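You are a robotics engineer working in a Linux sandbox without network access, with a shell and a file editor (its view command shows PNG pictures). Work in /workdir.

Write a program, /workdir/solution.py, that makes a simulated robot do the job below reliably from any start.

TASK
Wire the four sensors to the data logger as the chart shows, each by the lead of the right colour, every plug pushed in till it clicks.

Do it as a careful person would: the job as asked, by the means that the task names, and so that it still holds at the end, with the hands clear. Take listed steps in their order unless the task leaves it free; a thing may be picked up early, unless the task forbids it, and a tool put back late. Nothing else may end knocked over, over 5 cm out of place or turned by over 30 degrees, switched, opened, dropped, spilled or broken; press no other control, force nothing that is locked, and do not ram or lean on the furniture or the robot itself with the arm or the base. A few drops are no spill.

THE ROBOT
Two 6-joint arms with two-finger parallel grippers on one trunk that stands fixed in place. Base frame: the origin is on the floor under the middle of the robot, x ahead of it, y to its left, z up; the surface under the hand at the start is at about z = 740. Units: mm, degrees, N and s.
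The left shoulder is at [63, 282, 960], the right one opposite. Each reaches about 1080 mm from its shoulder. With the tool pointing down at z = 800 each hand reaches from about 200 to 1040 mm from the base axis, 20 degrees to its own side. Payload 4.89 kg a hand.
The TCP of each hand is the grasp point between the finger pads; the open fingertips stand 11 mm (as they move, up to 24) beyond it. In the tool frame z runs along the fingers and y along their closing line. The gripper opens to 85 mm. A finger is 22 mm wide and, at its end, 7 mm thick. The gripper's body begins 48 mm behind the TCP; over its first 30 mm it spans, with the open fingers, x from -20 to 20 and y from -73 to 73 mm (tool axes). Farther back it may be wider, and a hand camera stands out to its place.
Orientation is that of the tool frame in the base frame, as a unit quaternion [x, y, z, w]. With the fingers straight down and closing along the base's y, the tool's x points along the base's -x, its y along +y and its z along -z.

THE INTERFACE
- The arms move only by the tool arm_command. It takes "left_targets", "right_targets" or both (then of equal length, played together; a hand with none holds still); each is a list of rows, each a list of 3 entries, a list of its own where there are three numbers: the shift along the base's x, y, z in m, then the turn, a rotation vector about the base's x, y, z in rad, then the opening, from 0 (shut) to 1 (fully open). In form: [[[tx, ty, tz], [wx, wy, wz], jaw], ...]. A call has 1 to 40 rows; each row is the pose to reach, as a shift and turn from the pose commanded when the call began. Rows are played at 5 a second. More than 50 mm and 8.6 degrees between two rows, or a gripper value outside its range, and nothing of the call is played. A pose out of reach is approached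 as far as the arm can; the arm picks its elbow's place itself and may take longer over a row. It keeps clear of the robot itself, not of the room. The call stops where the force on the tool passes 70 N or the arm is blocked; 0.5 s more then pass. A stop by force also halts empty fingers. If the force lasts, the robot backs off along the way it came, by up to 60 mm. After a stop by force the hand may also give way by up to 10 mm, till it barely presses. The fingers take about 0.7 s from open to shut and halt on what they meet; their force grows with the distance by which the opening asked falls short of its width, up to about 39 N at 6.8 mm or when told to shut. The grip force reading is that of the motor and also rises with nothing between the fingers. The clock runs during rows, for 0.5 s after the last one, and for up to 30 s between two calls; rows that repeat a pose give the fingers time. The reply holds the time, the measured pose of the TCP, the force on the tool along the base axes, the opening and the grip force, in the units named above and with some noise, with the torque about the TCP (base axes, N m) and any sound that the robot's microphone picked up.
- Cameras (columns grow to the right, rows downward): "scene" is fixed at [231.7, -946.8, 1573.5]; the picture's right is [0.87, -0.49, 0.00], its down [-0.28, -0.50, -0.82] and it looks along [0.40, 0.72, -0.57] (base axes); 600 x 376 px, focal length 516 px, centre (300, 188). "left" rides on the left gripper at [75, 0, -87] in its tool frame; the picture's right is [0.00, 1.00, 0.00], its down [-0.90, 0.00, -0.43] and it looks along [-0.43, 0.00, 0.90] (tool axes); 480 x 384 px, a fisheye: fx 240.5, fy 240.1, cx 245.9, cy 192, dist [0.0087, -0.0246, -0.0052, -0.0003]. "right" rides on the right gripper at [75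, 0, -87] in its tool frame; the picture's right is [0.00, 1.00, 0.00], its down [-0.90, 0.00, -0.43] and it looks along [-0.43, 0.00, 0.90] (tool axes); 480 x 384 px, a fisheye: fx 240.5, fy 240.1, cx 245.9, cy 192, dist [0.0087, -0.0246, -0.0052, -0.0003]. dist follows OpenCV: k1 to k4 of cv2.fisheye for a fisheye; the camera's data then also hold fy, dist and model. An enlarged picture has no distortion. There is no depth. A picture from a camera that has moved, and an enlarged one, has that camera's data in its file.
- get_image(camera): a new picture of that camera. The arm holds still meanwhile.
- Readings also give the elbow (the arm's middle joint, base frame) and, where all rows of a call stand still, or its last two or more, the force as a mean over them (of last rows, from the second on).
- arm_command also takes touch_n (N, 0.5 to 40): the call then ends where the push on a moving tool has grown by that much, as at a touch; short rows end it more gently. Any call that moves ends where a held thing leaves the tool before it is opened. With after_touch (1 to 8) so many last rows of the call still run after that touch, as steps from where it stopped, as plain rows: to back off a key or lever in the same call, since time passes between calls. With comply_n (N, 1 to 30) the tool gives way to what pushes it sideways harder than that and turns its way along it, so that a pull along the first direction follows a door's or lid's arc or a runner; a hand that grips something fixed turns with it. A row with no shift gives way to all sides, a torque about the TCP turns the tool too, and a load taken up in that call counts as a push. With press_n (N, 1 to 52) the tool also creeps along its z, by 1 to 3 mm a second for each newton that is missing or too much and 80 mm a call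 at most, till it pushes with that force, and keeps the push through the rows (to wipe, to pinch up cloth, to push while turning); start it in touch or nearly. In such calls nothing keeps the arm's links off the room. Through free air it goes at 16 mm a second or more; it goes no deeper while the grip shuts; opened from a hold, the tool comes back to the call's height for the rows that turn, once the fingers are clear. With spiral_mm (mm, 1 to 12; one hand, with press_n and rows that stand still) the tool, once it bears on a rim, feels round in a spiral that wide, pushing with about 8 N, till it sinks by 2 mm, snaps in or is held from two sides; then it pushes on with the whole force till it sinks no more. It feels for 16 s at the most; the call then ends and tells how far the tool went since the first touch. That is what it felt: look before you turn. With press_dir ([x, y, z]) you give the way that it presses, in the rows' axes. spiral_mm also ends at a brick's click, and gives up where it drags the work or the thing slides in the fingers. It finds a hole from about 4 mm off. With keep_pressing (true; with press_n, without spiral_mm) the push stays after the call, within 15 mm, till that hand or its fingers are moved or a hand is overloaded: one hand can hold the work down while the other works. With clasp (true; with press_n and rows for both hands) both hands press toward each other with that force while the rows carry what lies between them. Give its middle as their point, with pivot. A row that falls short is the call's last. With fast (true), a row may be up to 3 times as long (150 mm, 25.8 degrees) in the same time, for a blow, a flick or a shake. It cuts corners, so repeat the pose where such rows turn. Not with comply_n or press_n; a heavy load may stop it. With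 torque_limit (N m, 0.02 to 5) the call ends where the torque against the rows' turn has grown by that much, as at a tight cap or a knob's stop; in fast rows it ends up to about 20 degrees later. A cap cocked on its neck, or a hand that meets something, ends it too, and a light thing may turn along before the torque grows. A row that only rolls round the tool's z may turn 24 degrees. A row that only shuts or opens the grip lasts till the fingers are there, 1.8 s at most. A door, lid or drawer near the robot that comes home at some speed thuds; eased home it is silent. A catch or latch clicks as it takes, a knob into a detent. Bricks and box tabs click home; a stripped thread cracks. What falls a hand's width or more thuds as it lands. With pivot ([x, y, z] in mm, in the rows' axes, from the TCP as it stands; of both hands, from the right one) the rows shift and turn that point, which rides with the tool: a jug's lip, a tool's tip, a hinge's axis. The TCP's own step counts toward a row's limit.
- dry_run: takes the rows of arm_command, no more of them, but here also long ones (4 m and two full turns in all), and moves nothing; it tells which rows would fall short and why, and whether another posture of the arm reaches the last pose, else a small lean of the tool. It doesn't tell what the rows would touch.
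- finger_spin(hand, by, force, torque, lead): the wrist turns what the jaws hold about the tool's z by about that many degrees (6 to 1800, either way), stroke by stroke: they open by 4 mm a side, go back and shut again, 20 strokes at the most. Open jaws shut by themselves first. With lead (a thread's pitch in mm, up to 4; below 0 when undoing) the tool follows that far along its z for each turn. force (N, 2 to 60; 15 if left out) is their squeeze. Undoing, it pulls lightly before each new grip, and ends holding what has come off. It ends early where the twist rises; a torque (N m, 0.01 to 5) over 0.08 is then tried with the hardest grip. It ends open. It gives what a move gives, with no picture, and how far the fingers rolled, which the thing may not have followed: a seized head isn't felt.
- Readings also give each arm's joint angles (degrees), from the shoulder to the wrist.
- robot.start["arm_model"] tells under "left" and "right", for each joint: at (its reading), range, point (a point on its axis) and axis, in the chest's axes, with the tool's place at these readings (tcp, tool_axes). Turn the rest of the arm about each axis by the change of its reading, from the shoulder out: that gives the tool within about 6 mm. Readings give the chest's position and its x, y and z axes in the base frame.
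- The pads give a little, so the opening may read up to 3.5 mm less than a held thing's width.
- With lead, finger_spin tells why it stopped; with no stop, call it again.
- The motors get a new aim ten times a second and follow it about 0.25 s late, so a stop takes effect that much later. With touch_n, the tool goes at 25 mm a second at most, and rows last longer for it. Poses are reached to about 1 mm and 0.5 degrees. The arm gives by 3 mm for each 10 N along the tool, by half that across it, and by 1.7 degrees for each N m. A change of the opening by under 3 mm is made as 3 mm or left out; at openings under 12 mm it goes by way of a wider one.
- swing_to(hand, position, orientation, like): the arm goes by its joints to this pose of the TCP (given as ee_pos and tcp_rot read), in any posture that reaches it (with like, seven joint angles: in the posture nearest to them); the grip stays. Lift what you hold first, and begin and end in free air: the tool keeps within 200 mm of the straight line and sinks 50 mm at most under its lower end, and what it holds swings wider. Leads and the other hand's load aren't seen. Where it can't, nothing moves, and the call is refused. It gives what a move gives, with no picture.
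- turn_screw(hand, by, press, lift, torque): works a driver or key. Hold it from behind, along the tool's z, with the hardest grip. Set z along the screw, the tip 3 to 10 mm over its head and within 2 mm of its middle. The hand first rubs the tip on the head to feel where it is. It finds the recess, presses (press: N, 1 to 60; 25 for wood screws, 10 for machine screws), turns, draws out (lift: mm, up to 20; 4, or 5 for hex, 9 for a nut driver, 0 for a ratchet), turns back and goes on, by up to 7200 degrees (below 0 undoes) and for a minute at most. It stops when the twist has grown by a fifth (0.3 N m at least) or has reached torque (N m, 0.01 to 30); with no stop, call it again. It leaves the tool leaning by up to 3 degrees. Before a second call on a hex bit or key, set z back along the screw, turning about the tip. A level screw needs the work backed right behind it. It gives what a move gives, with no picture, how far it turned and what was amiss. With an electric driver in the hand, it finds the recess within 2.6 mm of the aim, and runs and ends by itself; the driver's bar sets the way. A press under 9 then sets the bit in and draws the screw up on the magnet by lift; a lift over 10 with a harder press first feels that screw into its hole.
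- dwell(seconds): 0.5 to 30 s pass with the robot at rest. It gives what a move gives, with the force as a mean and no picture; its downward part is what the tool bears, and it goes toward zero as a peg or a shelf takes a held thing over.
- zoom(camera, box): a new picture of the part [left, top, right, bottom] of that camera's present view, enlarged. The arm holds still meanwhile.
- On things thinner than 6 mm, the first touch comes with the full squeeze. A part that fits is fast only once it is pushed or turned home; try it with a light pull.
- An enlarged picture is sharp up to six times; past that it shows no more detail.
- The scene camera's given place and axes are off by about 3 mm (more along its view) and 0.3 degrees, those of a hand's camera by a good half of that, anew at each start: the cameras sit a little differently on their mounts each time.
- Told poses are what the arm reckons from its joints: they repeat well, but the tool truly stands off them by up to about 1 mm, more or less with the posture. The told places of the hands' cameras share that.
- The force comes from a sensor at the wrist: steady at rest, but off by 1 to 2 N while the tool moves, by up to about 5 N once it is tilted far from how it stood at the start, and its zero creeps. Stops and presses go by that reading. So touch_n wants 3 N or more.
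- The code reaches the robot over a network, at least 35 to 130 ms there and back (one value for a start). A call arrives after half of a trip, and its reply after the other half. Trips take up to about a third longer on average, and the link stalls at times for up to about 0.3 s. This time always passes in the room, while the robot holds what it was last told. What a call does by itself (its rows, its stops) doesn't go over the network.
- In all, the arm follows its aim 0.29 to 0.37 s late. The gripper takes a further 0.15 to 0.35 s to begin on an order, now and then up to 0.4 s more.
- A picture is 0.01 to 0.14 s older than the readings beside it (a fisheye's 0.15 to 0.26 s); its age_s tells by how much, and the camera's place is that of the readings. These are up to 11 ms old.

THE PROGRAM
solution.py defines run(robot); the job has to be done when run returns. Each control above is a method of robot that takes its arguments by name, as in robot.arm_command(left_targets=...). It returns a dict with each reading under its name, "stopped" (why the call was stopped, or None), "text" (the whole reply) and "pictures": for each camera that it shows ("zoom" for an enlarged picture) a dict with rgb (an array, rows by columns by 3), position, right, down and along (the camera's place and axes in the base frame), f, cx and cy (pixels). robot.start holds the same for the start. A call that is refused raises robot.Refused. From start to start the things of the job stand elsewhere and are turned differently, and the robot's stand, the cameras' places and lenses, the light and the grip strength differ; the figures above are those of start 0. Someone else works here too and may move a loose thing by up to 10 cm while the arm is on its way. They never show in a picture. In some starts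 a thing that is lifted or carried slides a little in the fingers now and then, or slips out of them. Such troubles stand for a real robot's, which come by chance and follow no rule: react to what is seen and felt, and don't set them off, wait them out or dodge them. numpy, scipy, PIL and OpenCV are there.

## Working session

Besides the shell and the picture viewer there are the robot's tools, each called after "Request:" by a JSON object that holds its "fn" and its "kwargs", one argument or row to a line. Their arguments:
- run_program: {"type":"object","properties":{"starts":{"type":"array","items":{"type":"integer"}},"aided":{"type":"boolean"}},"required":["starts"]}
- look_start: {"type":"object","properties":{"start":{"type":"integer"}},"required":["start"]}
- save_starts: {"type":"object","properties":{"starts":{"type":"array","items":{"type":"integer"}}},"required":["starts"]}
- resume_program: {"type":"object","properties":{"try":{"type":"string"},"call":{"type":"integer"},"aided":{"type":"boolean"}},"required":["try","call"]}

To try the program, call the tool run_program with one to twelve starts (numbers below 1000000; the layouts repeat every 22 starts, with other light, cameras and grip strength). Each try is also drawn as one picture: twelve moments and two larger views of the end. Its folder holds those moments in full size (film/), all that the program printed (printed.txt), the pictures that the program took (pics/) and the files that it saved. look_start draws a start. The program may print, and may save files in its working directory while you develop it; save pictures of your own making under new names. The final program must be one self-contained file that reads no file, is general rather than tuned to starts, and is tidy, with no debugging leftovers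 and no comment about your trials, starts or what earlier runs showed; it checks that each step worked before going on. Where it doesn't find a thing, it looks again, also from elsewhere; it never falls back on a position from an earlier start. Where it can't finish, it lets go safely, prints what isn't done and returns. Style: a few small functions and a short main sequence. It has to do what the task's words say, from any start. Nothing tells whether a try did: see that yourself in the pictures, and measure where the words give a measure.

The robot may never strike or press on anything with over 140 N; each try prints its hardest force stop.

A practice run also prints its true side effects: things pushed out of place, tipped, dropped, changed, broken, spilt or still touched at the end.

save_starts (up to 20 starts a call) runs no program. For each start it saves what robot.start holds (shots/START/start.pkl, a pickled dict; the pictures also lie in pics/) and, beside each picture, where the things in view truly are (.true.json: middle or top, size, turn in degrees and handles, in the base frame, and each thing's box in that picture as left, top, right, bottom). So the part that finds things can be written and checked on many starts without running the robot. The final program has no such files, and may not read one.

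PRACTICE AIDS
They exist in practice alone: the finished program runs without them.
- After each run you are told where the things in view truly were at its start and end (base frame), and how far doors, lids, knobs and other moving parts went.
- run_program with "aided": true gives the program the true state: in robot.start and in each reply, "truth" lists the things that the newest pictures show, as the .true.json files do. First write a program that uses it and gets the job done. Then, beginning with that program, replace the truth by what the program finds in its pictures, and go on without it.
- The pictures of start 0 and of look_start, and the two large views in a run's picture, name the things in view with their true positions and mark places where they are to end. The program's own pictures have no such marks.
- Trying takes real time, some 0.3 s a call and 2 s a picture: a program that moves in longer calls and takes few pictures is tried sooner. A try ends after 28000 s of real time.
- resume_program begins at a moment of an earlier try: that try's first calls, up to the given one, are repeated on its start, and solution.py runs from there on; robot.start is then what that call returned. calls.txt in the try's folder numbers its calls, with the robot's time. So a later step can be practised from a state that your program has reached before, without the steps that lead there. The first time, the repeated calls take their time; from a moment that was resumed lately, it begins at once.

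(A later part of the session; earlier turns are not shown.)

```bash
cd /workdir && wc -l dev/p1_see.py dev/p2_hand.py dev/p3_act.py && cat dev/p1_see.py
```

```text
  421 dev/p1_see.py
   89 dev/p2_hand.py
  472 dev/p3_act.py
  982 total
"""Wires four sensors to a data logger as the wiring chart on the bench shows.

The hand cameras read the chart and the labels, and find the sockets and the plugs.
Each plug is picked off the bench, lined up with its socket by sight and pushed in till
it clicks. Lengths are in mm, in the base frame.
"""
from collections import Counter
from dataclasses import dataclass

import cv2
import numpy as np
from scipy import ndimage, optimize
from scipy.spatial.transform import Rotation

BENCH = 740.0
LYING = BENCH + 7.0      # height of a lying plug's axis
SOCKET = BENCH + 40.0    # height of the sockets
X, Y, Z = np.eye(3)

SENSORS = ("GPS", "LEAN", "LAMBDA", "BEACON")
CHANNELS = ("1", "2", "3", "4")
# Hue in degrees, and chroma as a share of the bench's brightness.
COLOURS = {"red": (5, 0.65), "yellow": (50, 0.85), "green": (134, 0.38), "blue": (215, 0.6)}

# A plug's outline: (distance from its middle toward the pin, radius).
CORD = ((-39.0, 2.1), (-27.0, 2.1))
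BOOT = ((-27.0, 2.8), (-16.0, 4.5))
BODY = ((-16.0, 4.8), (-14.1, 6.9), (5.2, 6.9), (6.2, 6.2))
AROUND = ((-39.0, 6.0), (-17.0, 10.0), (9.0, 10.0), (26.0, 5.0))
GRIP = -5.0              # where the fingers take a plug
COLLAR = 13.5            # this shoulder meets the box when the plug is home
TIP = 25.0
STEP = 6                 # between the points by which a cord is followed

LEAN = 10.0              # degrees by which the fingers lean forward at work, for reach
TOUCH = BENCH + 25.2     # height of the TCP when the leaning fingertips meet the bench
HOVER = BENCH + 82.0     # height of the TCP at which the fingertips clear plugged leads
OPEN = 24.0              # the opening at which the fingers come down round a plug

# Views of the bench: the hands' middle as seen from that of the sockets, half their distance,
# and the least score for which a plug is believed.
BENCH_VIEWS = (((-165, 0, 170), 190, 0.46), ((-100, 50, 130), 150, 0.42), ((-250, -50, 170), 170, 0.42),
               ((-130, 0, 170), 340, 0.35), ((-110, -50, 120), 150, 0.3))


# ---------------------------------------------------------------- pictures

def project(pic, points):
    """Pixel (column, row) of base-frame points."""
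    axes = np.array([pic["right"], pic["down"], pic["along"]])
    x, y, z = np.moveaxis((np.asarray(points) - pic["position"]) @ axes.T, -1, 0)
    if pic.get("model") == "fisheye":
        r = np.hypot(x, y) + 1e-9
        t = np.minimum(np.arctan2(r, z), 1.4)
        scale = t * np.polyval([*pic["dist"][::-1], 1.0], t * t) / r
    else:
        scale = 1 / np.maximum(z, 1.0)
    return np.stack([pic["cx"] + pic["f"] * scale * x, pic["cy"] + pic.get("fy", pic["f"]) * scale * y], -1)


def sample(pic, layer, points):
    """Values of a layer of the picture at a 2-D array of points; nan outside the picture."""
    pixels = project(pic, points).astype(np.float32)
    return cv2.remap(layer, pixels, None, cv2.INTER_LINEAR, borderValue=np.nan)


def grid(origin, down, right, downs, rights):
    """A flat 2-D array of points."""
    return origin + np.multiply.outer(downs, down)[:, None] + np.multiply.outer(rights, right)[None]


def grey(pic):
    return pic["rgb"].astype(np.float32).mean(2) + 8


def align(pic, earlier, point):
    """Corrects a picture's camera by what an earlier, like picture shows round a fixed point."""
    corner = project(earlier, point).astype(int) - (60, 40)
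    patch = earlier["rgb"][corner[1]:corner[1] + 80, corner[0]:corner[0] + 120]
    found = cv2.minMaxLoc(cv2.matchTemplate(pic["rgb"], patch, cv2.TM_CCOEFF_NORMED))[3]
    right, down = np.clip(found - corner + project(earlier, point) - project(pic, point), -15, 15)
    return pic | {"cx": pic["cx"] + right, "cy": pic["cy"] + down}


def colour_layers(pic):
    """For each lead colour its strength per pixel: about 1 on such a lead, 0 elsewhere."""
    if "layers" not in pic:
        rgb = cv2.GaussianBlur(pic["rgb"].astype(np.float32) + 1, (0, 0), 0.6)
        light = rgb.mean(2)
        lit = light > np.median(light)
        rgb /= np.median(rgb[lit] / light[lit, None], axis=0) * np.percentile(light, 85)
        hue, saturation, value = cv2.split(cv2.cvtColor(rgb.astype(np.float32), cv2.COLOR_RGB2HSV))
        window = np.ones((int(pic["f"] / 60) * 2 + 1,) * 2)
        pic["layers"] = {}
        for name, (centre, chroma) in COLOURS.items():
            strength = saturation * value / chroma * (np.abs((hue - centre + 180) % 360 - 180) < 22)
            pic["layers"][name] = strength / np.maximum(cv2.dilate(strength, window), 0.45)
    return pic["layers"]


def coverage(layer):
    return np.clip(layer * 2 - 0.4, 0, 1)


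# ---------------------------------------------------------------- reading

def lettering(ink):
    """A patch of bright lettering, cut to the letters and brought to one size."""
    ink = (ink - np.median(ink)).clip(0).astype(np.float32)
    labels, _ = ndimage.label(ink >= 0.5 * np.percentile(ink, 98))
    areas = np.bincount(labels.ravel())
    x, y, w, h = cv2.boundingRect(((labels > 0) & (areas[labels] > 0.15 * areas[1:].max())).astype(np.uint8))
    return cv2.resize(ink[y:y + h, x:x + w], (72, 24), interpolation=cv2.INTER_AREA)


def word_likeness(patch, word):
    """The best correlation of a patch of bright lettering with the word, in plain or footed letters."""
    ink = np.pad(lettering(patch), ((2, 2), (5, 5)))
    best = 0.0
    for font in (cv2.FONT_HERSHEY_SIMPLEX, cv2.FONT_HERSHEY_COMPLEX):
        canvas = np.zeros((90, 60 * len(word) + 40), np.uint8)
        model = lettering(cv2.putText(canvas, word, (20, 65), font, 2, 255, 6, cv2.LINE_AA))
        for width in range(66, 79, 2):
            best = max(best, cv2.matchTemplate(ink, cv2.resize(model, (width, 24)), cv2.TM_CCOEFF_NORMED).max())
    return best


def read_words(patches, words):
    """Which of the words each patch shows, each word once, and the weakest likeness."""
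    likeness = np.array([[word_likeness(patch, word) for word in words] for patch in patches])
    rows, cols = optimize.linear_sum_assignment(likeness, maximize=True)
    #DEV likeness_log.append(likeness)
    return [words[k] for k in cols], likeness[rows, cols].min()


def chart_bar(layer):
    """The two ends of the longest thin, roughly level bar of one colour, or None."""
    labels, count = ndimage.label(layer > 0.4)
    bars = []
    for k in np.nonzero(np.bincount(labels.ravel())[1:] > 120)[0] + 1:
        pixels = np.argwhere(labels == k)[:, ::-1].astype(float)
        middle = pixels.mean(0)
        _, spread, (way, _) = np.linalg.svd(pixels - middle, full_matrices=False)
        if spread[0] > 12 * spread[1] and abs(way[0]) > 0.7:
            way = way * np.sign(way[0])
            along = (pixels - middle) @ way
            bars.append([middle + along.max() * way, middle + along.min() * way])
    return max(bars, key=lambda bar: np.linalg.norm(bar[0] - bar[1]), default=None)


def read_chart(pic):
    """{colour: (sensor, channel)} from a hand's picture, in which the chart is upside down."""
    bars = {colour: chart_bar(layer) for colour, layer in colour_layers(pic).items()}
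    if any(bar is None for bar in bars.values()):
        return None
    order = sorted(bars, key=lambda colour: -np.mean(bars[colour], axis=0)[1])
    ends = np.array([bars[colour] for colour in order]).reshape(-1, 2)
    flat = np.array([(u, v) for v in range(4) for u in (0.0, 1.0)])
    to_picture, _ = cv2.findHomography(flat, ends)
    if to_picture is None or np.abs(cv2.perspectiveTransform(flat[None], to_picture)[0] - ends).max() > 4:
        return None

    def cell(row, left, right):
        us, vs = np.meshgrid(np.arange(left, right, 0.004), row + np.arange(-0.52, 0.2, 0.016))
        pixels = cv2.perspectiveTransform(np.dstack([us, vs]), to_picture).astype(np.float32)
        return cv2.remap(grey(pic), pixels, None, cv2.INTER_LINEAR, borderValue=np.nan)

    names = [-cell(row, -0.54, -0.02) for row in range(4)]
    digits = [cell(row, 1.04, 1.25) for row in range(4)]
    if any(np.isnan(patch).any() for patch in names + digits):
        return None
    #DEV patch_log.extend(names + digits)
    (sensors, a), (channels, b) = read_words(names, SENSORS), read_words(digits, CHANNELS)
    return dict(zip(order, zip(sensors, channels))) if min(a, b) > 0.35 else None


# ---------------------------------------------------------------- sockets

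def ring_score(pic, shade, centres):
    """How much each place of a 2-D array looks like a socket: a bright ring round a dark hole."""
    turns = np.linspace(0, 2 * np.pi, 12, endpoint=False)

    def circle(radius):
        return np.array([sample(pic, shade, centres + radius * (np.cos(t) * Y + np.sin(t) * Z)) for t in turns])

    ring, inside, outside = circle(7.2), circle(4.9), circle(10.2)
    hole = sample(pic, shade, centres)
    rim = np.sort(ring - np.maximum(inside, outside), axis=0)[1:7].mean(0)
    depth = np.minimum(ring, inside + 0.5).min(0) - hole
    even = outside.std(0) + inside.std(0)
    return np.nan_to_num(np.minimum(rim, 0.3) * 2 + np.minimum(depth, 0.6) - even, nan=-1)


def find_rings(pic):
    """The sockets in one picture: (score, place) each."""
    shade = np.log(cv2.GaussianBlur(grey(pic), (0, 0), 0.6))
    places = grid(pic["position"] * [1, 1, 0] + SOCKET * Z, X, Y, np.arange(120, 460, 2.0), np.arange(-350, 350, 1.25))
    lit = np.isfinite(sample(pic, shade, places))
    places = places[lit.any(1)][:, lit.any(0)]
    score = ring_score(pic, shade, places)
    peaks = (score == ndimage.maximum_filter(score, 15)) & (score > 0.1)
    rings = []
    for place in places[peaks]:
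        near = grid(place, X, Y, np.arange(-3, 3.1, 0.25), np.arange(-1.5, 1.6, 0.25))
        fine = ndimage.gaussian_filter(ring_score(pic, shade, near), 1.5)
        rings.append((fine.max(), near.reshape(-1, 3)[fine.argmax()]))
    return rings


def close_ring(pic, guess):
    """The place of a socket in a close picture."""
    near = grid(guess, X, Y, np.arange(-10, 10, 0.25), np.arange(-9, 9, 0.2))
    score = ndimage.gaussian_filter(ring_score(pic, np.log(cv2.GaussianBlur(grey(pic), (0, 0), 1.5)), near), 1.5)
    #DEV log("   ring", near.reshape(-1, 3)[score.argmax()] - guess, round(score.max(), 2))
    return near.reshape(-1, 3)[score.argmax()]


def label_patch(pic, place):
    """The box's face above a socket, where its name or number stands, by the picture's brightness."""
    face = grid(place, -Z, -Y, np.arange(-25.5, -12, 0.25), np.arange(-27.5, 27.5, 0.25))
    return sample(pic, grey(pic) / np.percentile(grey(pic), 60), face)


def find_sockets(pics):
    """{sensor or channel: place of its socket}, or None unless all eight are seen and read."""
    rings = [(score, place, label_patch(pic, place)) for pic in pics for score, place in find_rings(pic) if score > 0.3]
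    rings = sorted((ring for ring in rings if np.isfinite(ring[2]).all()), key=lambda ring: -ring[0])
    front = np.median([place[0] for _, place, _ in rings[:8]]) if rings else 0
    row = []
    for _, place, patch in rings:
        if abs(place[0] - front) < 14 and all(abs(place[1] - other[1]) > 20 for other, _ in row):
            row.append((place, patch))
    if len(row) < 8:
        return None
    row = sorted(row[:8], key=lambda socket: np.median(socket[1]))
    digits = [ndimage.white_tophat(patch[:, 70:150], (1, 40)) for _, patch in row[:4]]
    names = [ndimage.black_tophat(patch, (1, 40)) for _, patch in row[4:]]
    #DEV patch_log.extend(names + digits)
    (channels, a), (sensors, b) = read_words(digits, CHANNELS), read_words(names, SENSORS)
    return dict(zip(channels + sensors, (place for place, _ in row))) if min(a, b) > 0.35 else None


# ---------------------------------------------------------------- plugs

@dataclass(eq=False)
class Plug:
    colour: str
    place: np.ndarray    # its middle
    yaw: float           # where the pin points, in rad
    pitch: float = 0.0
    score: float = 0.0

    @property
    def axis(self):
        return heading(self.yaw) * np.cos(self.pitch) + Z * np.sin(self.pitch)

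    def at(self, distance):
        return self.place + distance * self.axis


def heading(yaw):
    return np.array([np.cos(yaw), np.sin(yaw), 0.0])


def outline(pic, plug, part):
    """Pixels on the rings that bound a part of the plug."""
    side = heading(plug.yaw + np.pi / 2)
    turns = np.linspace(0, 2 * np.pi, 24, endpoint=False)
    circle = np.outer(np.cos(turns), side) + np.outer(np.sin(turns), np.cross(plug.axis, side))
    return project(pic, np.concatenate([plug.at(s) + radius * circle for s, radius in part]))


class PlugView:
    """The window of a picture round one plug, to compare with drawings of the plug."""

    def __init__(self, pic, plug):
        self.pic, layers = pic, colour_layers(pic)
        reach = project(pic, [plug.place + 48 * heading(yaw) for yaw in np.arange(8) * np.pi / 4])
        self.low, size = reach.min(0), np.ptp(reach, axis=0)
        self.scale = np.clip(size.max(), 220, 400) / size.max()
        shift = np.column_stack([np.eye(2), -self.low]) * self.scale

        def window(layer):
            return cv2.warpAffine(layer, shift, (size * self.scale).astype(int) + 1, borderValue=np.nan)

        light = window(grey(pic))
        others = sum(layer for colour, layer in layers.items() if colour != plug.colour)
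        self.open = (window(others) < 0.25).astype(np.float32)
        self.seen = np.nan_to_num(coverage(window(layers[plug.colour])))
        self.dark = np.nan_to_num(np.clip(2.4 - 3 * light / np.percentile(np.nan_to_num(light, nan=1), 85), 0, 1)) * (1 - self.seen)

    def draw(self, plug, parts):
        canvas = np.zeros(self.seen.shape, np.float32)
        for part, value in sorted(parts, key=lambda p: -np.linalg.norm(plug.at(p[0][0][0]) - self.pic["position"])):
            corners = np.round((outline(self.pic, plug, part) - self.low) * self.scale * 16).astype(np.int32)
            cv2.fillConvexPoly(canvas, cv2.convexHull(corners), value, shift=4)
        return canvas

    def misfit(self, plug, weight):
        model = cv2.GaussianBlur(self.draw(plug, ((CORD, 1), (BOOT, 0), (BODY, 1))), (0, 0), 1.2)
        return (model - self.seen)[weight]

    def weight(self, plug):
        return self.draw(plug, [(AROUND, 1)]) * self.open > 0

    def score(self, plug):
        """Near 1 where cord, boot and body are seen as drawn, with none of the colour beside them."""
        parts = self.draw(plug, ((AROUND, 1),)) + self.draw(plug, ((CORD, 1), (BOOT, 2), (BODY, 3)))

        def share(layer, part):
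            return np.where(self.open, layer, 0.35)[parts == part].sum() / ((parts == part).sum() + 1)

        spill = self.seen[parts == 1].sum() / ((parts == 4).sum() + 1)
        return 0.25 * share(self.seen, 2) + 0.25 * share(self.dark, 3) + 0.5 * share(self.seen, 4) - spill

    def shows(self, plug):
        """Whether the plug's body is seen there, whatever lies beside it."""
        body = self.draw(plug, [(BODY, 1)]) * self.open
        return (self.seen * body).sum() > 0.55 * body.sum()

    def fit(self, plug, freedoms):
        """The plug moved to match the picture; freedoms are among "x", "y", "z", "yaw" and "pitch"."""
        def moved(steps):
            d = dict.fromkeys(("x", "y", "z", "yaw", "pitch"), 0.0) | dict(zip(freedoms, steps))
            return Plug(plug.colour, plug.place + [d["x"], d["y"], d["z"]], plug.yaw + d["yaw"] / 20, plug.pitch + d["pitch"] / 20)

        steps = np.zeros(len(freedoms))
        for probe in (1.5, 1.5, 1.0, 1.0, 0.5, 0.5, 0.3, 0.3):
            weight = self.weight(moved(steps))
            slopes = np.array([self.misfit(moved(steps + d), weight) - self.misfit(moved(steps - d), weight)
                               for d in probe * np.eye(len(steps))]).T / (2 * probe)
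            normal = slopes.T @ slopes + 0.1 * np.eye(len(steps))
            steps -= np.linalg.solve(normal, slopes.T @ self.misfit(moved(steps), weight)).clip(-3, 3)
        best = moved(steps)
        best.score = self.score(best)
        return best


def match_plug(pic, colour, blob):
    """The plug that best explains a blob of its colour, of which a crossing cord may hide a part."""
    view = PlugView(pic, Plug(colour, blob, 0.0))
    fits = []
    for ahead in (5, 0, 10):
        guess = max((Plug(colour, blob + ahead * heading(yaw), yaw) for yaw in np.radians(np.arange(-180, 180, 10))), key=view.score)
        fits.append(view.fit(guess, ("x", "y", "yaw")) if view.score(guess) > 0.2 else guess)
        if fits[-1].score > 0.6:
            break
    return max(fits, key=lambda plug: plug.score)


def find_plugs(pic, area, colours=COLOURS):
    """The plugs that lie in an area of the bench, given as ranges of x and y; the likeliest first."""
    places = grid(LYING * Z, X, Y, np.arange(*area[0]), np.arange(*area[1]))
    plugs = []
    for colour in colours:
        top_view = np.nan_to_num(sample(pic, coverage(colour_layers(pic)[colour]), places))
        bulk = cv2.GaussianBlur(top_view, (0, 0), 5)
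        peaks = np.nonzero((bulk == ndimage.maximum_filter(bulk, 21)) & (bulk > 0.45))
        plugs += [match_plug(pic, colour, blob) for blob in places[peaks][np.argsort(-bulk[peaks])[:8]]]
    return sorted(plugs, key=lambda plug: -plug.score)


# ---------------------------------------------------------------- cords

def shown(pic, colours, points):
    """How far leads of these colours cover each of a 2-D array of points, from 0 to 1."""
    layer = sum((colour_layers(pic)[colour] for colour in colours), np.zeros_like(grey(pic)))
    return np.nan_to_num(coverage(sample(pic, layer, points)))


def trace(pic, plug):
    """Points along a plug's cord, also under other cords, as far as it can be followed."""
    turns = np.radians(np.arange(-50, 51, 2.5))
    points, yaw = [plug.at(CORD[1][0]) - 4 * Z], plug.yaw
    for _ in range(50):
        rays = np.array([points[-1] - np.outer(np.arange(2, 18), heading(yaw + turn)) for turn in turns])
        fit = np.maximum(shown(pic, [plug.colour], rays), 0.35 * shown(pic, COLOURS, rays)).mean(1)
        fit = ndimage.gaussian_filter1d(fit, 2) - 0.08 * np.abs(turns)
        if fit.max() < 0.17 and len(points) > 1:
            break
        yaw += turns[fit.argmax()]
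        points.append(points[-1] - STEP * heading(yaw))
    return np.array(points)


def cords_on_top(pic, colour, cord):
    """(colour, place, mm along the cord) for each point at which another cord hides this one."""
    places = np.linspace(cord[:-1], cord[1:], STEP, endpoint=False, axis=1).reshape(-1, 3)
    sides = np.repeat(np.cross(np.diff(cord, axis=0), Z) / STEP, STEP, axis=0)
    band = places[:, None] + np.arange(-9, 10)[:, None] * sides[:, None]
    others = [other for other in COLOURS if other != colour]
    hidden = shown(pic, others, band[:, 8:11]).mean(1) > 1.5 * shown(pic, [colour], band[:, 7:12]).mean(1) + 0.05
    shares = ndimage.uniform_filter1d([shown(pic, [other], band).mean(1) for other in others], 11)
    return [(others[shares[:, k].argmax()], places[k], k) for k in np.nonzero(hidden)[0]]


def crowding(pic, plug):
    """How many square mm are taken, or out of sight, where the fingers would come down round a plug."""
    across = np.arange(-21.0, 21.5)
    spots = grid(plug.at(GRIP) - 3 * Z, plug.axis, heading(plug.yaw + np.pi / 2), np.arange(-13.0, 16.0), across)
    taken = sum(coverage(sample(pic, layer, spots)) * (np.abs(across) > 12 if colour == plug.colour else 1)
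                for colour, layer in colour_layers(pic).items())
    return np.nan_to_num(taken, nan=1).sum()


class End:
    """A loose end of a lead, as one picture shows it."""

    def __init__(self, pic, plug):
        self.pic, self.plug, self.colour, self.place = pic, plug, plug.colour, plug.place
        self.cord = trace(pic, plug)
        self.on_top = cords_on_top(pic, plug.colour, self.cord)
        self.crowding = crowding(pic, plug)
        self.bend = self.cord[:190 // STEP][-1]    # about here the cord stays put while the plug is carried

    def grips(self):
        """Stretches of the cord, each as a plug that would be gripped there, with its distance from the real one."""
        for k in range(2, len(self.cord) - 4, 2):
            x, y, _ = self.cord[k - 2] - self.cord[k + 2]
            yaw = np.arctan2(y, x)
            yield Plug(self.colour, self.cord[k] - GRIP * heading(yaw) + 4 * Z, yaw), k * STEP - CORD[1][0]
```

```bash
cd /workdir && cat dev/p2_hand.py && cat dev/res.py dev/mk.sh
```

```text
# ---------------------------------------------------------------- hands

class Mishap(Exception):
    """A step did not work out."""


def posture(yaw=0.0, lean=LEAN):
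    """The fingers pointing down, turned by yaw (rad), their tips leaning forward by so many degrees."""
    return Rotation.from_euler("ZY", [yaw, -np.radians(lean)]) * Rotation.from_quat([0, 1, 0, 0])


class Hand:
    """One arm. place and turn are the measured pose of its TCP, aim and aimed_turn the commanded one."""

    def __init__(self, robot, side):
        self.robot, self.side = robot, side
        self.outward = Y if side == "left" else -Y
        self.jaw = 85.0
        self.read(robot.start)

    def read(self, reply, goal=None):
        self.place = np.array(reply[f"{self.side}_ee_pos"])
        self.turn = Rotation.from_quat(reply[f"{self.side}_tcp_rot"])
        self.opening = reply[f"{self.side}_opening"]
        self.aim, self.aimed_turn = goal if goal and not reply["stopped"] else (self.place, self.turn)

    def row(self, place, turn):
        return [((place - self.aim) / 1000).tolist(), (turn * self.aimed_turn.inv()).as_rotvec().tolist(), self.jaw / 85]

    def rows(self, place, turn, step=45.0):
        """A straight move in steps of about that many mm, and a row to settle."""
        shift, swing, jaw = self.row(place, turn)
        count = min(int(max(np.linalg.norm(shift) * 1000 / step, np.linalg.norm(swing) / 0.14)) + 1, 38)
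        return [[[s * share for s in shift], [w * share for w in swing], jaw]
                for share in [k / count for k in range(1, count + 1)] + [1.0]]

    def command(self, place, turn=None, step=45.0, **options):
        turn = self.aimed_turn if turn is None else turn
        reply = self.robot.arm_command(**{f"{self.side}_targets": self.rows(place, turn, step)}, **options)
        self.read(reply, (place, turn))
        #DEV log(" ", self.side[0], reply["t"], self.place, "F", np.array(reply[self.side + "_force"]), "open", self.opening, options or "", (reply["stopped"] or "")[:110], *[l for l in reply["text"].split("\n") if not l.startswith(("left", "right", "chest", "t:", "stopped"))])
        return reply

    def move(self, place, turn=None, **options):
        """Goes to a pose through free air."""
        stopped = self.command(place, turn, **options)["stopped"]
        if stopped or np.linalg.norm(self.place - place) > 6:
            self.aim, self.aimed_turn = self.place, self.turn
            raise Mishap(stopped or "a pose was not reached")

    def carry(self, place, turn=None):
        """Moves a lead, and stops before a snagged cord pulls hard."""
        self.move(place, turn, step=10.0, touch_n=6)

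    def feel(self, shift, force, step=2.0):
        """Goes slowly till the push grows by that force."""
        return self.command(self.aim + shift, step=step, touch_n=force)

    def set_jaw(self, opening):
        self.jaw = opening
        self.command(self.aim)

    def at_height(self, height):
        return np.append(self.aim[:2], height)

    def reaches(self, poses):
        reply = self.robot.dry_run(**{f"{self.side}_targets": [self.row(*pose) for pose in poses]})
        #DEV "fall short" in reply["text"] and log("dry", self.side, reply["text"])
        return "fall short" not in reply["text"]

    def picture(self, box=None):
        if box:
            return self.robot.zoom(camera=self.side, box=box)["pictures"]["zoom"]
        return self.robot.get_image(camera=self.side)["pictures"][self.side]


def move_both(hands, middle, spread, lean):
    """Puts the open hands to either side of a point."""
    goals = [(np.add(middle, spread * hand.outward), posture(0, lean)) for hand in hands]
    for hand in hands:
        hand.jaw = 85.0
    rows = [hand.rows(*goal) for hand, goal in zip(hands, goals)]
    left, right = (own + own[-1:] * (max(map(len, rows)) - len(own)) for own in rows)
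    reply = hands[0].robot.arm_command(left_targets=left, right_targets=right)
    for hand, goal in zip(hands, goals):
        hand.read(reply, goal if np.linalg.norm(reply[f"{hand.side}_ee_pos"] - goal[0]) < 6 else None)
    #DEV log("both", reply["t"], hands[0].place, hands[1].place, reply["stopped"] or "", *[l for l in reply["text"].split("\n") if not l.startswith(("left", "right", "chest", "t:", "stopped"))])
# usage: res.py RUN seated,names  -> dev solution that goes on from a state
import sys,re,subprocess
d='/workdir/runs/'+sys.argv[1]
line=[l for l in open(d+'/log.txt') if l.startswith("{'GPS'")][0]
P={n:[float(v) for v in (x,y)]+[780.] for n,x,y in re.findall(r"'(\w+)': array\(\[\s*([-\d.]+)\s*,\s*([-\d.]+)",line)}
s=open('/workdir/dev/p3_act.py').read()
s=s.replace("sockets = look_at_sockets(hands, look_at_chart(hands))",f"""COL={{'GPS':'green','2':'green','LEAN':'red','1':'red','LAMBDA':'yellow','4':'yellow','BEACON':'blue','3':'blue'}}
        sockets = [Socket(n, COL[n], np.array(p)) for n, p in {P}.items()]
        for k, so in enumerate(sockets):
            if so.name in {sys.argv[2].split(',')}:
                so.seat = Seat(hands[k > 3], so.place + [-21, 0, 19.5], None, None)""")
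s=s.replace('''    seat, hand = socket.seat, socket.seat.hand
''','''    seat, hand = socket.seat, socket.seat.hand
    if seat.pic is None: return True
''')
open('/workdir/dev/x3.py','w').write(s)
subprocess.run(['/workdir/dev/mk.sh','dev/x3.py'])
#!/bin/bash
# usage: mk.sh part...   builds a development solution.py
cd /workdir && cat dev/p1_see.py dev/devhead.py dev/p2_hand.py "$@" | sed 's/#DEV //' > solution.py && python3 -c "import ast;ast.parse(open('solution.py').read())"
```

```bash
cd /workdir && cat dev/p3_act.py
```

```text
# ---------------------------------------------------------------- looking round

@dataclass
class Seat:
    """How a plug sat once it had clicked in."""
    hand: Hand
    grip: np.ndarray     # where that hand's TCP stood
    plug: Plug
    pic: dict


@dataclass(eq=False)
class Socket:
    name: str
    colour: str          # of the lead that belongs in it
    place: np.ndarray
    seat: Seat = None
    misses: int = 0      # failed tries since its plug was last pulled clear
    pulls: int = 0


def look_at_chart(hands):
    for middle, spread, lean in (((780, 0, 1140), 170, 36), ((740, -120, 1120), 170, 42), ((740, 120, 1120), 170, 42),
                                 ((720, 0, 1080), 280, 46), ((820, 0, 1160), 150, 30)):
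        move_both(hands, middle, spread, lean)
        for hand, box in zip(hands, ([60, 30, 280, 230], [212, 30, 432, 230])):
            chart = read_chart(hand.picture(box))
            if chart:
                return chart
    raise Mishap("the chart could not be read")


def look_at_sockets(hands, chart):
    """The eight sockets, from left to right."""
    pics = []
    for middle in ((690, 0, 900), (660, -70, 900), (720, 60, 910), (620, 0, 890)):
        move_both(hands, middle, 190, 48)
        pics += [hand.picture(box) for hand in hands for box in ([65, 110, 285, 200], [207, 110, 427, 200])]
        places = find_sockets(pics[-4:]) or find_sockets(pics)
        if places:
            sockets = [Socket(name, colour, places[name]) for colour, names in chart.items() for name in names]
            return sorted(sockets, key=lambda socket: -socket.place[1])
    raise Mishap("the sockets could not be found")


def middle_of(sockets):
    return np.median([socket.place for socket in sockets], axis=0)


def is_loose(plug, pic, sockets):
    """False for a plug that sits in its socket and only seems to lie on the bench."""
    eye = pic["position"]
    raised = eye + (plug.place - eye) * (eye[2] - SOCKET) / (eye[2] - LYING)
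    return all(np.linalg.norm(raised + COLLAR * X - socket.place) > 16
               for socket in sockets if socket.seat and socket.colour == plug.colour)


def survey(hands, sockets, first_view):
    """The loose ends, the likeliest first. Looks from other places while some are missing."""
    middle = middle_of(sockets)
    wanted = Counter(socket.colour for socket in sockets if not socket.seat)
    ends = []
    for count in range(len(BENCH_VIEWS)):
        shift, spread, least_score = BENCH_VIEWS[(first_view + count) % len(BENCH_VIEWS)]
        move_both(hands, middle + shift, spread, 5)
        seen = []
        for hand in hands:
            pic = hand.picture()
            area = ((middle[0] - 400, middle[0] + 20), (hand.place[1] - 330, hand.place[1] + 330))
            seen += [(plug.score - abs(plug.place[1] - hand.place[1]) / 1000, pic, plug)
                     for plug in find_plugs(pic, area, wanted) if plug.score > least_score and is_loose(plug, pic, sockets)]
        for _, pic, plug in sorted(seen, key=lambda entry: -entry[0]):
            alike = [end for end in ends if end.colour == plug.colour]
            if len(alike) < wanted[plug.colour] and all(np.linalg.norm(end.place - plug.place) > 25 for end in alike):
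                ends.append(End(pic, plug))
                #DEV log("   seen", count, plug.colour, plug.place, round(np.degrees(plug.yaw)), round(plug.score, 2), round(ends[-1].crowding), sorted({(k // 20 * 20, c) for c, _, k in ends[-1].on_top}))
        if len(ends) == sum(wanted.values()) or (ends and count >= 2):
            return ends
    raise Mishap("no loose plug was found")


# ---------------------------------------------------------------- choosing the next plug

def pair_up(ends, sockets):
    """{loose end: the socket that it should go into}"""
    jobs = {}
    for colour in COLOURS:
        empty = [socket for socket in sockets if socket.colour == colour and not socket.seat]
        own = sorted((end for end in ends if end.colour == colour), key=lambda end: -end.place[1])
        if len(own) == 1:
            empty.sort(key=lambda socket: abs(socket.place[1] - own[0].place[1]))
        jobs.update(zip(own, empty))
    return jobs


def waiting(socket, sockets):
    """For a channel, how many empty sockets its lead would arch over."""
    first, last = [k for k, other in enumerate(sockets) if other.colour == socket.colour]
    return sum(not other.seat for other in sockets[first + 1:last]) if socket.name in CHANNELS else 0


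def upset(end, socket, colour, place):
    """From 0 to 1, how surely plugging an end in would drag along, or cover, a loose plug of that colour and place."""
    def near(distance):
        return np.interp(distance, (70, 200), (1, 0))

    dragged = [near(along) * near(np.linalg.norm(crossing - place)) for top, crossing, along in end.on_top if top == colour]
    straight = socket.place - 90 * X
    cord = np.vstack([np.linspace(socket.place, straight, 20), np.linspace(straight, end.bend, 40)])
    return max([np.interp(np.linalg.norm((cord - place)[:, :2], axis=1).min(), (22, 50), (1, 0)), *dragged])


def anchor(colour, sockets):
    """Where the cord of a lead with one end plugged in begins to bend freely, or None."""
    return next((socket.place - 60 * X for socket in sockets if socket.seat and socket.colour == colour), None)


def free_spot(end, socket, sockets):
    """A place near a plug that is clear of cords, also of those to come, and the cost of getting it there."""
    places = grid(end.place * Y + socket.place * X + BENCH * Z, X, Y, np.arange(-280, -70, 2.0), np.arange(-190, 190, 2.0))
    room = ndimage.distance_transform_edt(shown(end.pic, COLOURS, places) < 0.3, 2.0)
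    places, room = places[::4, ::4].reshape(-1, 3), room[::4, ::4].ravel()
    home = next(other for other in sockets if other.colour == end.colour and other.name in SENSORS)
    cost = np.linalg.norm(places - end.place, axis=1) / 5 + np.abs(places[:, 1] - home.place[1]) / 7 - np.minimum(room, 40)
    cost += np.maximum(np.abs(socket.place[0] - 165 - places[:, 0]) - 70, 0)
    cost += np.max([np.interp(np.abs(places[:, 1] - other.place[1]), (25, 55), (30, 0))
                    for other in sockets if other is not socket], axis=0)
    barriers = {end.colour} | {top for top, _, _ in end.on_top} | {other.colour for other in sockets if other.seat}
    ways, cords = np.linspace(places, end.place, 100, axis=1), np.linspace(places, end.bend, 100, axis=1)
    cost += 35 * (shown(end.pic, barriers, ways) * (np.linalg.norm(ways - end.place, axis=2) > 24)).max(1)
    cost += 15 * sum(shown(end.pic, [colour], cords[:, :80]).max(1) for colour in COLOURS if colour != end.colour)
    if anchor(end.colour, sockets) is not None:
        cost += np.maximum(np.linalg.norm(places - anchor(end.colour, sockets), axis=1) - 290, 0)
    return places[cost.argmin()], cost.min()


def best_to_park(jobs, sockets):
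    """The loose end that is most easily moved out of the way of another that is due, or None."""
    costs = {}
    for end, socket in jobs.items():
        due = [job for job in jobs.items() if job[0] is not end and not waiting(job[1], sockets)]
        hindered = [job for job in due if upset(*job, end.colour, end.place) > 0.4]
        if hindered and end.crowding < 5 and socket.pulls + socket.misses < 2:
            spot, cost = free_spot(end, socket, sockets)
            if any(upset(*job, end.colour, spot) < 0.3 for job in hindered):
                costs[end] = cost
    return min(costs, key=costs.get, default=None)


def choose(ends, sockets):
    """The next loose end, its socket, and whether it is only to be moved out of another's way.

    Inner leads go before those that arch over them; ends that lie free, on top and near go before the rest.
    """
    jobs = pair_up(ends, sockets)
    harm = {end: sum(upset(end, jobs[end], other.colour, other.place) for other in jobs if other is not end) for end in jobs}

    def cost(end):
        socket = jobs[end]
        far = np.linalg.norm(end.place - socket.place) / 150
        #DEV log("   cost", socket.name, "harm", round(harm[end], 2), "far", round(far, 2), "wait", waiting(socket, sockets), "crowd", round(end.crowding))
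        #DEV if SPITE: return -harm[end] - min(end.crowding, 30) + 2 * socket.misses + 12 * waiting(socket, sockets)
        return 12 * waiting(socket, sockets) + 4 * harm[end] + far + min(end.crowding, 25) / 5 + socket.misses + socket.pulls / 2

    best = min(jobs, key=cost)
    #DEV if SPITE: return best, jobs[best], False
    parked = best_to_park(jobs, sockets) if harm[best] > 0.4 or best.crowding > 5 else None
    return parked or best, jobs[parked or best], bool(parked)


# ---------------------------------------------------------------- taking a plug

def wrap(angle):
    return (angle + np.pi) % (2 * np.pi) - np.pi


def grip_yaw(plug):
    """The hand's yaw for a plug; one that points at the robot is taken the other way round."""
    yaw = wrap(plug.yaw)
    return yaw if abs(yaw) < 1.8 else yaw - np.copysign(np.pi, yaw)


def over(plug, height):
    """The hand's pose over a plug."""
    return np.append((plug.at(GRIP) - 3.5 * heading(grip_yaw(plug)))[:2], height), posture(grip_yaw(plug))


def has_room(plug, sockets):
    """Whether the gripper clears the boxes, and the plugs in them, when it takes the plug."""
    x, y, _ = over(plug, TOUCH)[0]
    beside_one = any(socket.seat and abs(socket.place[1] - y) < 32 for socket in sockets)
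    return x + 20 + max(60 * abs(np.sin(plug.yaw)), 50 * beside_one) < middle_of(sockets)[0]


def make_way(hand, sockets):
    aside = np.array([middle_of(sockets)[0] - 300, 0, 1000]) + 430 * hand.outward
    if np.linalg.norm(hand.place - aside) > 20:
        hand.move(aside, posture(0, 5))


def choose_hand(hands, plug, socket, sockets):
    """The hand that reaches the plug and its socket, or else the plug alone; the other one makes way."""
    needs = [over(plug, HOVER), over(plug, TOUCH - 5), (socket.place - 10 * X + 20 * Z, posture())]
    order = hands if socket in sockets[:4] else hands[::-1]
    for poses in (needs, needs[:2]):
        for hand, other in (order, order[::-1]):
            make_way(other, sockets)
            if hand.reaches(poses):
                return hand, poses is needs
    raise Mishap("no hand reaches the plug")


def look_closely(hand, plug, sockets):
    """Hovers over a plug and finds it anew."""
    hand.jaw = OPEN
    for _ in range(3):
        place, turn = over(plug, HOVER)
        hand.move(np.minimum(place, [middle_of(sockets)[0] - 55, np.inf, np.inf]), turn)
        pic, last = hand.picture(), plug
        found = find_plugs(pic, [(centre - 40, centre + 40) for centre in plug.place[:2]], [plug.colour])
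        found.append(PlugView(pic, plug).fit(plug, ("x", "y", "yaw")))
        plug = max(found, key=lambda other: other.score * is_loose(other, pic, sockets))
        #DEV log("   close", plug.place, round(np.degrees(plug.yaw)), round(plug.score, 2), round(crowding(pic, plug)))
        if plug.score < 0.4 or not is_loose(plug, pic, sockets):
            break
        if np.linalg.norm(plug.at(20) - last.at(20)) < 12:
            return plug, pic
    raise Mishap("the plug is no longer where it was seen")


def reach_down(hand, plug):
    """Lowers the open fingers round a plug till they touch. Gives their height above the bench."""
    hand.move(*over(plug, HOVER))
    hand.feel((TOUCH - 6 - HOVER) * Z, 5, step=3.0)
    #DEV log("   touch", round(hand.place[2] - TOUCH, 1))
    return hand.place[2] - TOUCH


def let_go(hand):
    hand.set_jaw(OPEN)
    hand.command(hand.at_height(HOVER + 20))


def shed_cords(hand, face):
    """Lets go and moves toward the boxes, so that a cord that has caught round a finger slackens and falls off."""
    let_go(hand)
    hand.command(hand.aim + np.clip(face - 60 - hand.aim[0], 0, 50) * X)


def see_in_hand(hand, guess, freedoms):
    """The held plug as the hand's camera shows it, and that picture."""
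    pic = hand.picture([181, 170, 311, 300])
    view = PlugView(pic, guess)
    plug = view.fit(guess, freedoms)
    hidden = 1 - view.open[view.draw(plug, [(BODY, 1)]) > 0].mean()
    #DEV log("   in hand", plug.place, plug.place - guess.place, np.degrees([plug.yaw, plug.pitch]), round(plug.score, 2), round(hidden, 2))
    if plug.score < 0.55 or hidden > 0.1 or not 11 < hand.opening < 15.5:
        raise Mishap("the fingers do not hold the plug alone")
    return plug, pic


def pick(hand, plug):
    """Grips a lying plug. Gives a function that tells where it should be from then on."""
    if reach_down(hand, plug) > 2.5:
        raise Mishap("the fingers came down on something")
    hand.move(hand.aim + 1.3 * Z)
    hand.set_jaw(0.0)
    plug, _ = see_in_hand(hand, plug, ("x", "y", "yaw"))
    place, axis = hand.turn.inv().apply([plug.place - hand.place, plug.axis])

    def held():
        x, y, z = hand.turn.apply(axis)
        return Plug(plug.colour, hand.place + hand.turn.apply(place), np.arctan2(y, x), np.arcsin(z))
    return held


def put_back(hand, pose):
    """Lays down what the hand may still hold, at the pose at which it was taken."""
    if hand.opening > 2:
        hand.command(hand.at_height(HOVER), step=10.0, touch_n=10)
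        hand.command(np.append(pose[0][:2], HOVER), pose[1], step=10.0, touch_n=10)
        hand.feel((pose[0][2] - hand.aim[2]) * Z, 5, step=4.0)


# ---------------------------------------------------------------- freeing a plug

def take_hold(hand, grip, least, most):
    """Shuts the fingers on a plug or cord, their tips within these heights above the bench, and lifts it a little."""
    height = reach_down(hand, grip)
    if height > most:
        raise Mishap("the fingers came down on something")
    hand.move(hand.at_height(TOUCH + max(height + 0.7, least)))
    hand.set_jaw(0.0)
    hand.carry(hand.aim + 10 * Z)


def shift_plug(hand, plug, spot):
    """Takes a plug by its upper half, above any cord beside it, and lays it down at a spot, facing the boxes."""
    #DEV log("PULL body", plug.place, round(np.degrees(plug.yaw)), "to", spot)
    take_hold(hand, plug, 4.6, 6.5)
    turn = posture(np.clip(grip_yaw(plug) - wrap(plug.yaw), -1.7, 1.7))
    hand.carry(hand.aim + 6 * Z)
    hand.carry(np.append((spot + GRIP * X)[:2], hand.aim[2]), turn)
    hand.feel(-15 * Z, 5, step=3.0)


def draw_cord(hand, grip, lag, sockets):
    """Takes a cord lag mm behind its plug and draws it on, till the plug lies about where the fingers were."""
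    goal = grip.place - min(lag + 15, 170) * grip.axis
    fixed = anchor(grip.colour, sockets)
    if fixed is not None:
        goal = fixed + (goal - fixed) * min((410 - lag) / np.linalg.norm(goal - fixed), 1)
    #DEV log("PULL cord", grip.place, round(np.degrees(grip.yaw)), "lag", lag, "to", goal)
    take_hold(hand, grip, 0.0, 2.5)
    hand.carry(np.append(goal[:2], hand.aim[2]))


def pull_clear(hand, end, plug, socket, sockets):
    """Frees a plug that can't be taken where it lies. Each try takes the lead at another place."""
    grips = [(grip, lag) for grip, lag in end.grips() if crowding(end.pic, grip) < 5 and has_room(grip, sockets)
             and grip.place[0] > socket.place[0] - 320][::3]
    if has_room(plug, sockets):
        covered = any(along < 12 for _, _, along in end.on_top) or end.crowding > 110
        grips.insert(1 if covered else 0, (plug, 0))
    if not grips:
        raise Mishap("there is no room to take the lead")
    grip, lag = grips[socket.pulls % len(grips)]
    socket.pulls, socket.misses = socket.pulls + 1, 0
    if lag:
        draw_cord(hand, grip, lag, sockets)
    else:
        shift_plug(hand, plug, free_spot(end, socket, sockets)[0])


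# ---------------------------------------------------------------- plugging in

def line_up(hand, held, socket):
    """Brings the pin of the held plug before the socket."""
    hand.carry(hand.at_height(HOVER))
    offset = (posture() * hand.turn.inv()).apply(hand.place - held().at(TIP))
    hand.carry(np.append((socket.place - 20 * X + offset)[:2], HOVER), posture())
    for _ in range(3):
        hand.move(socket.place - 20 * X + offset, step=15.0)
        plug, pic = see_in_hand(hand, held(), ("x", "y", "yaw", "pitch"))
        if np.linalg.norm(plug.place - held().place) > 2.2 or abs(plug.pitch) > np.radians(6):
            raise Mishap("the plug has slid in the fingers")
        last, socket.place = socket.place, close_ring(pic, socket.place)
        if abs(socket.place[1] - last[1]) < 2.5:
            break
    hand.move(socket.place - 7 * X + offset)


def push_home(hand):
    """Pushes the plug in till it clicks, feeling for the hole if the pin meets the rim."""
    before = hand.aim
    clicked = "snap" in hand.feel(33 * X, 20)["text"]
    #DEV log("   went", round(hand.place[0] - before[0], 1), clicked, (hand.place - before)[1:])
    if not clicked:
        hand.command(hand.aim - 2 * X)
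        clicked = "snap" in hand.command(hand.aim, press_n=28, spiral_mm=6, press_dir=[1, 0, 0])["text"]
        #DEV log("   went", round(hand.place[0] - before[0], 1), clicked, (hand.place - before)[1:])
    if not clicked:
        hand.feel((before[0] - 10 - hand.aim[0]) * X, 25, step=5.0)
        raise Mishap("the plug did not click")
    press(hand)


def press(hand):
    """Presses the held plug against its stop and eases off."""
    hand.command(hand.aim + 5 * X, step=2.0)
    hand.command(hand.aim - 4 * X)


def see_seated(hand, socket):
    """The plug in a socket as the hand over it sees it, or None, and that picture."""
    pic = hand.picture([191, 132, 301, 242])
    guess = Plug(socket.colour, socket.place - COLLAR * X, 0.0)
    if socket.seat:
        guess = socket.seat.plug
        pic = align(pic, socket.seat.pic, guess.at(COLLAR) + 10 * Z)
    view = PlugView(pic, guess)
    plug = view.fit(guess, ("x", "y", "yaw"))
    #DEV log("   seated", socket.name, (plug.place - guess.place).round(2).tolist(), round(np.degrees(plug.yaw - guess.yaw), 1), round(plug.score, 2), view.shows(plug), "again" if socket.seat else "")
    return plug if view.shows(plug) and np.linalg.norm(plug.place - guess.place) < 14 else None, pic


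def leave_seated(hand, socket):
    """Lets go of a plug that is home, and notes how it sits."""
    grip, socket.seat = hand.place, None
    let_go(hand)
    plug, pic = see_seated(hand, socket)
    if not plug:
        raise Mishap("the plug did not stay in its socket")
    socket.seat = Seat(hand, grip, plug, pic)


def plug_in(hand, plug, socket):
    held = pick(hand, plug)
    taken_at = hand.aim, hand.aimed_turn
    try:
        line_up(hand, held, socket)
        push_home(hand)
    except Mishap:
        put_back(hand, taken_at)
        raise
    leave_seated(hand, socket)


def connect(hands, end, socket, in_the_way, sockets):
    """Puts one plug into its socket, or else moves it to where it is free."""
    socket.misses += 1
    hand, reaches_socket = choose_hand(hands, end.plug, socket, sockets)
    plug, pic = look_closely(hand, end.plug, sockets)
    free = crowding(pic, plug) < 5 and has_room(plug, sockets) and abs(wrap(plug.yaw)) < 1.8
    try:
        if free and reaches_socket and socket.misses <= 3 and not in_the_way:
            plug_in(hand, plug, socket)
        else:
            pull_clear(hand, end, plug, socket, sockets)
    finally:
        if not socket.seat:
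            shed_cords(hand, socket.place[0])


def is_still_home(hands, socket, sockets):
    """Looks at a plug again, since tugs on its cord may have drawn it out, and presses it back if need be."""
    seat, hand = socket.seat, socket.seat.hand
    make_way(hands[hand is hands[0]], sockets)
    hand.jaw = OPEN
    hand.move(np.append(seat.grip[:2], HOVER + 20), posture())
    plug, _ = see_seated(hand, socket)
    if not plug:
        socket.seat = None
        return False
    creep = seat.plug.place[0] - plug.place[0]
    if creep < 0.4 and abs(plug.yaw - seat.plug.yaw) < np.radians(2):
        return True
    #DEV log("PRESS AGAIN", socket.name)
    hand.move(hand.aim - (creep + 1) * X)
    if not hand.feel((seat.grip[2] - hand.aim[2]) * Z, 8, step=4.0)["stopped"]:
        hand.set_jaw(0.0)
        hand.feel(25 * X, 20)
        press(hand)
    leave_seated(hand, socket)
    return False


def run(robot):
    hands = [Hand(robot, "left"), Hand(robot, "right")]
    try:
        sockets = look_at_sockets(hands, look_at_chart(hands))
    except Mishap as mishap:
        return print(f"Nothing is wired: {mishap}.")
    #DEV log({s.name: s.place for s in sockets}, [s.colour for s in sockets])
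    failures = 0
    for _ in range(44):
        try:
            if not all(socket.seat for socket in sockets):
                end, socket, in_the_way = choose(survey(hands, sockets, max(failures - 1, 0)), sockets)
                #DEV log("JOB", end.colour, end.place, socket.name + ("~" if in_the_way else ""))
                connect(hands, end, socket, in_the_way, sockets)
            elif all([is_still_home(hands, socket, sockets) for socket in sockets]):
                break
            failures = 0
        except (Mishap, robot.Refused) as mishap:
            #DEV log("MISHAP", mishap)
            failures += 1
    move_both(hands, middle_of(sockets) + (-220, 0, 220), 250, 5)
    missing = [socket.name for socket in sockets if not socket.seat]
    print(f"Not wired: {', '.join(missing)}." if missing else "All eight plugs are in.")
```

Request:
{"fn": "resume_program", "kwargs": {
  "try": "013_start11",
  "call": 169
}}

```text
start 11: the program ran to its end; ended at 388 s after 49 calls; force stops 0; side effects: none; picture: runs/015_start11/film.png
truly, at the start (base frame, mm): green lead middle [634.0, 348.0, 743.0]; green plug middle [786.0, 330.0, 747.0], turned -124.0 degrees; green plug middle [708.0, 213.0, 747.0], turned -124.0 degrees; red lead middle [607.0, -9.0, 744.0]; red plug middle [639.0, 127.0, 747.0], turned -48.0 degrees; red plug middle [774.0, 36.0, 747.0], turned -61.0 degrees; yellow lead middle [599.0, -33.0, 743.0]; yellow plug middle [755.0, -44.0, 747.0], turned -123.0 degrees; yellow plug middle [679.0, -163.0, 747.0], turned -121.0 degrees; blue lead middle [585.0, -279.0, 743.0]; blue plug middle [728.0, -224.0, 747.0], turned -96.0 degrees; blue plug middle [713.0, -363.0, 747.0], turned -96.0 degrees
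truly, at the end (base frame, mm): green lead middle [697.0, 163.0, 761.0]; green plug middle [819.0, 300.0, 780.0], turned -90.0 degrees; green plug middle [819.0, 20.0, 780.0], turned -90.0 degrees; red lead middle [686.0, 105.0, 757.0]; red plug middle [819.0, 180.0, 780.0], turned -90.0 degrees; red plug middle [819.0, 60.0, 780.0], turned -89.0 degrees; yellow lead middle [686.0, -139.0, 758.0]; yellow plug middle [819.0, -60.0, 780.0], turned -90.0 degrees; yellow plug middle [819.0, -180.0, 780.0], turned -90.0 degrees; blue lead middle [697.0, -159.0, 759.0]; blue plug middle [819.0, -20.0, 780.0], turned -90.0 degrees; blue plug middle [819.0, -300.0, 780.0], turned -90.0 degrees
All eight plugs are in.
```

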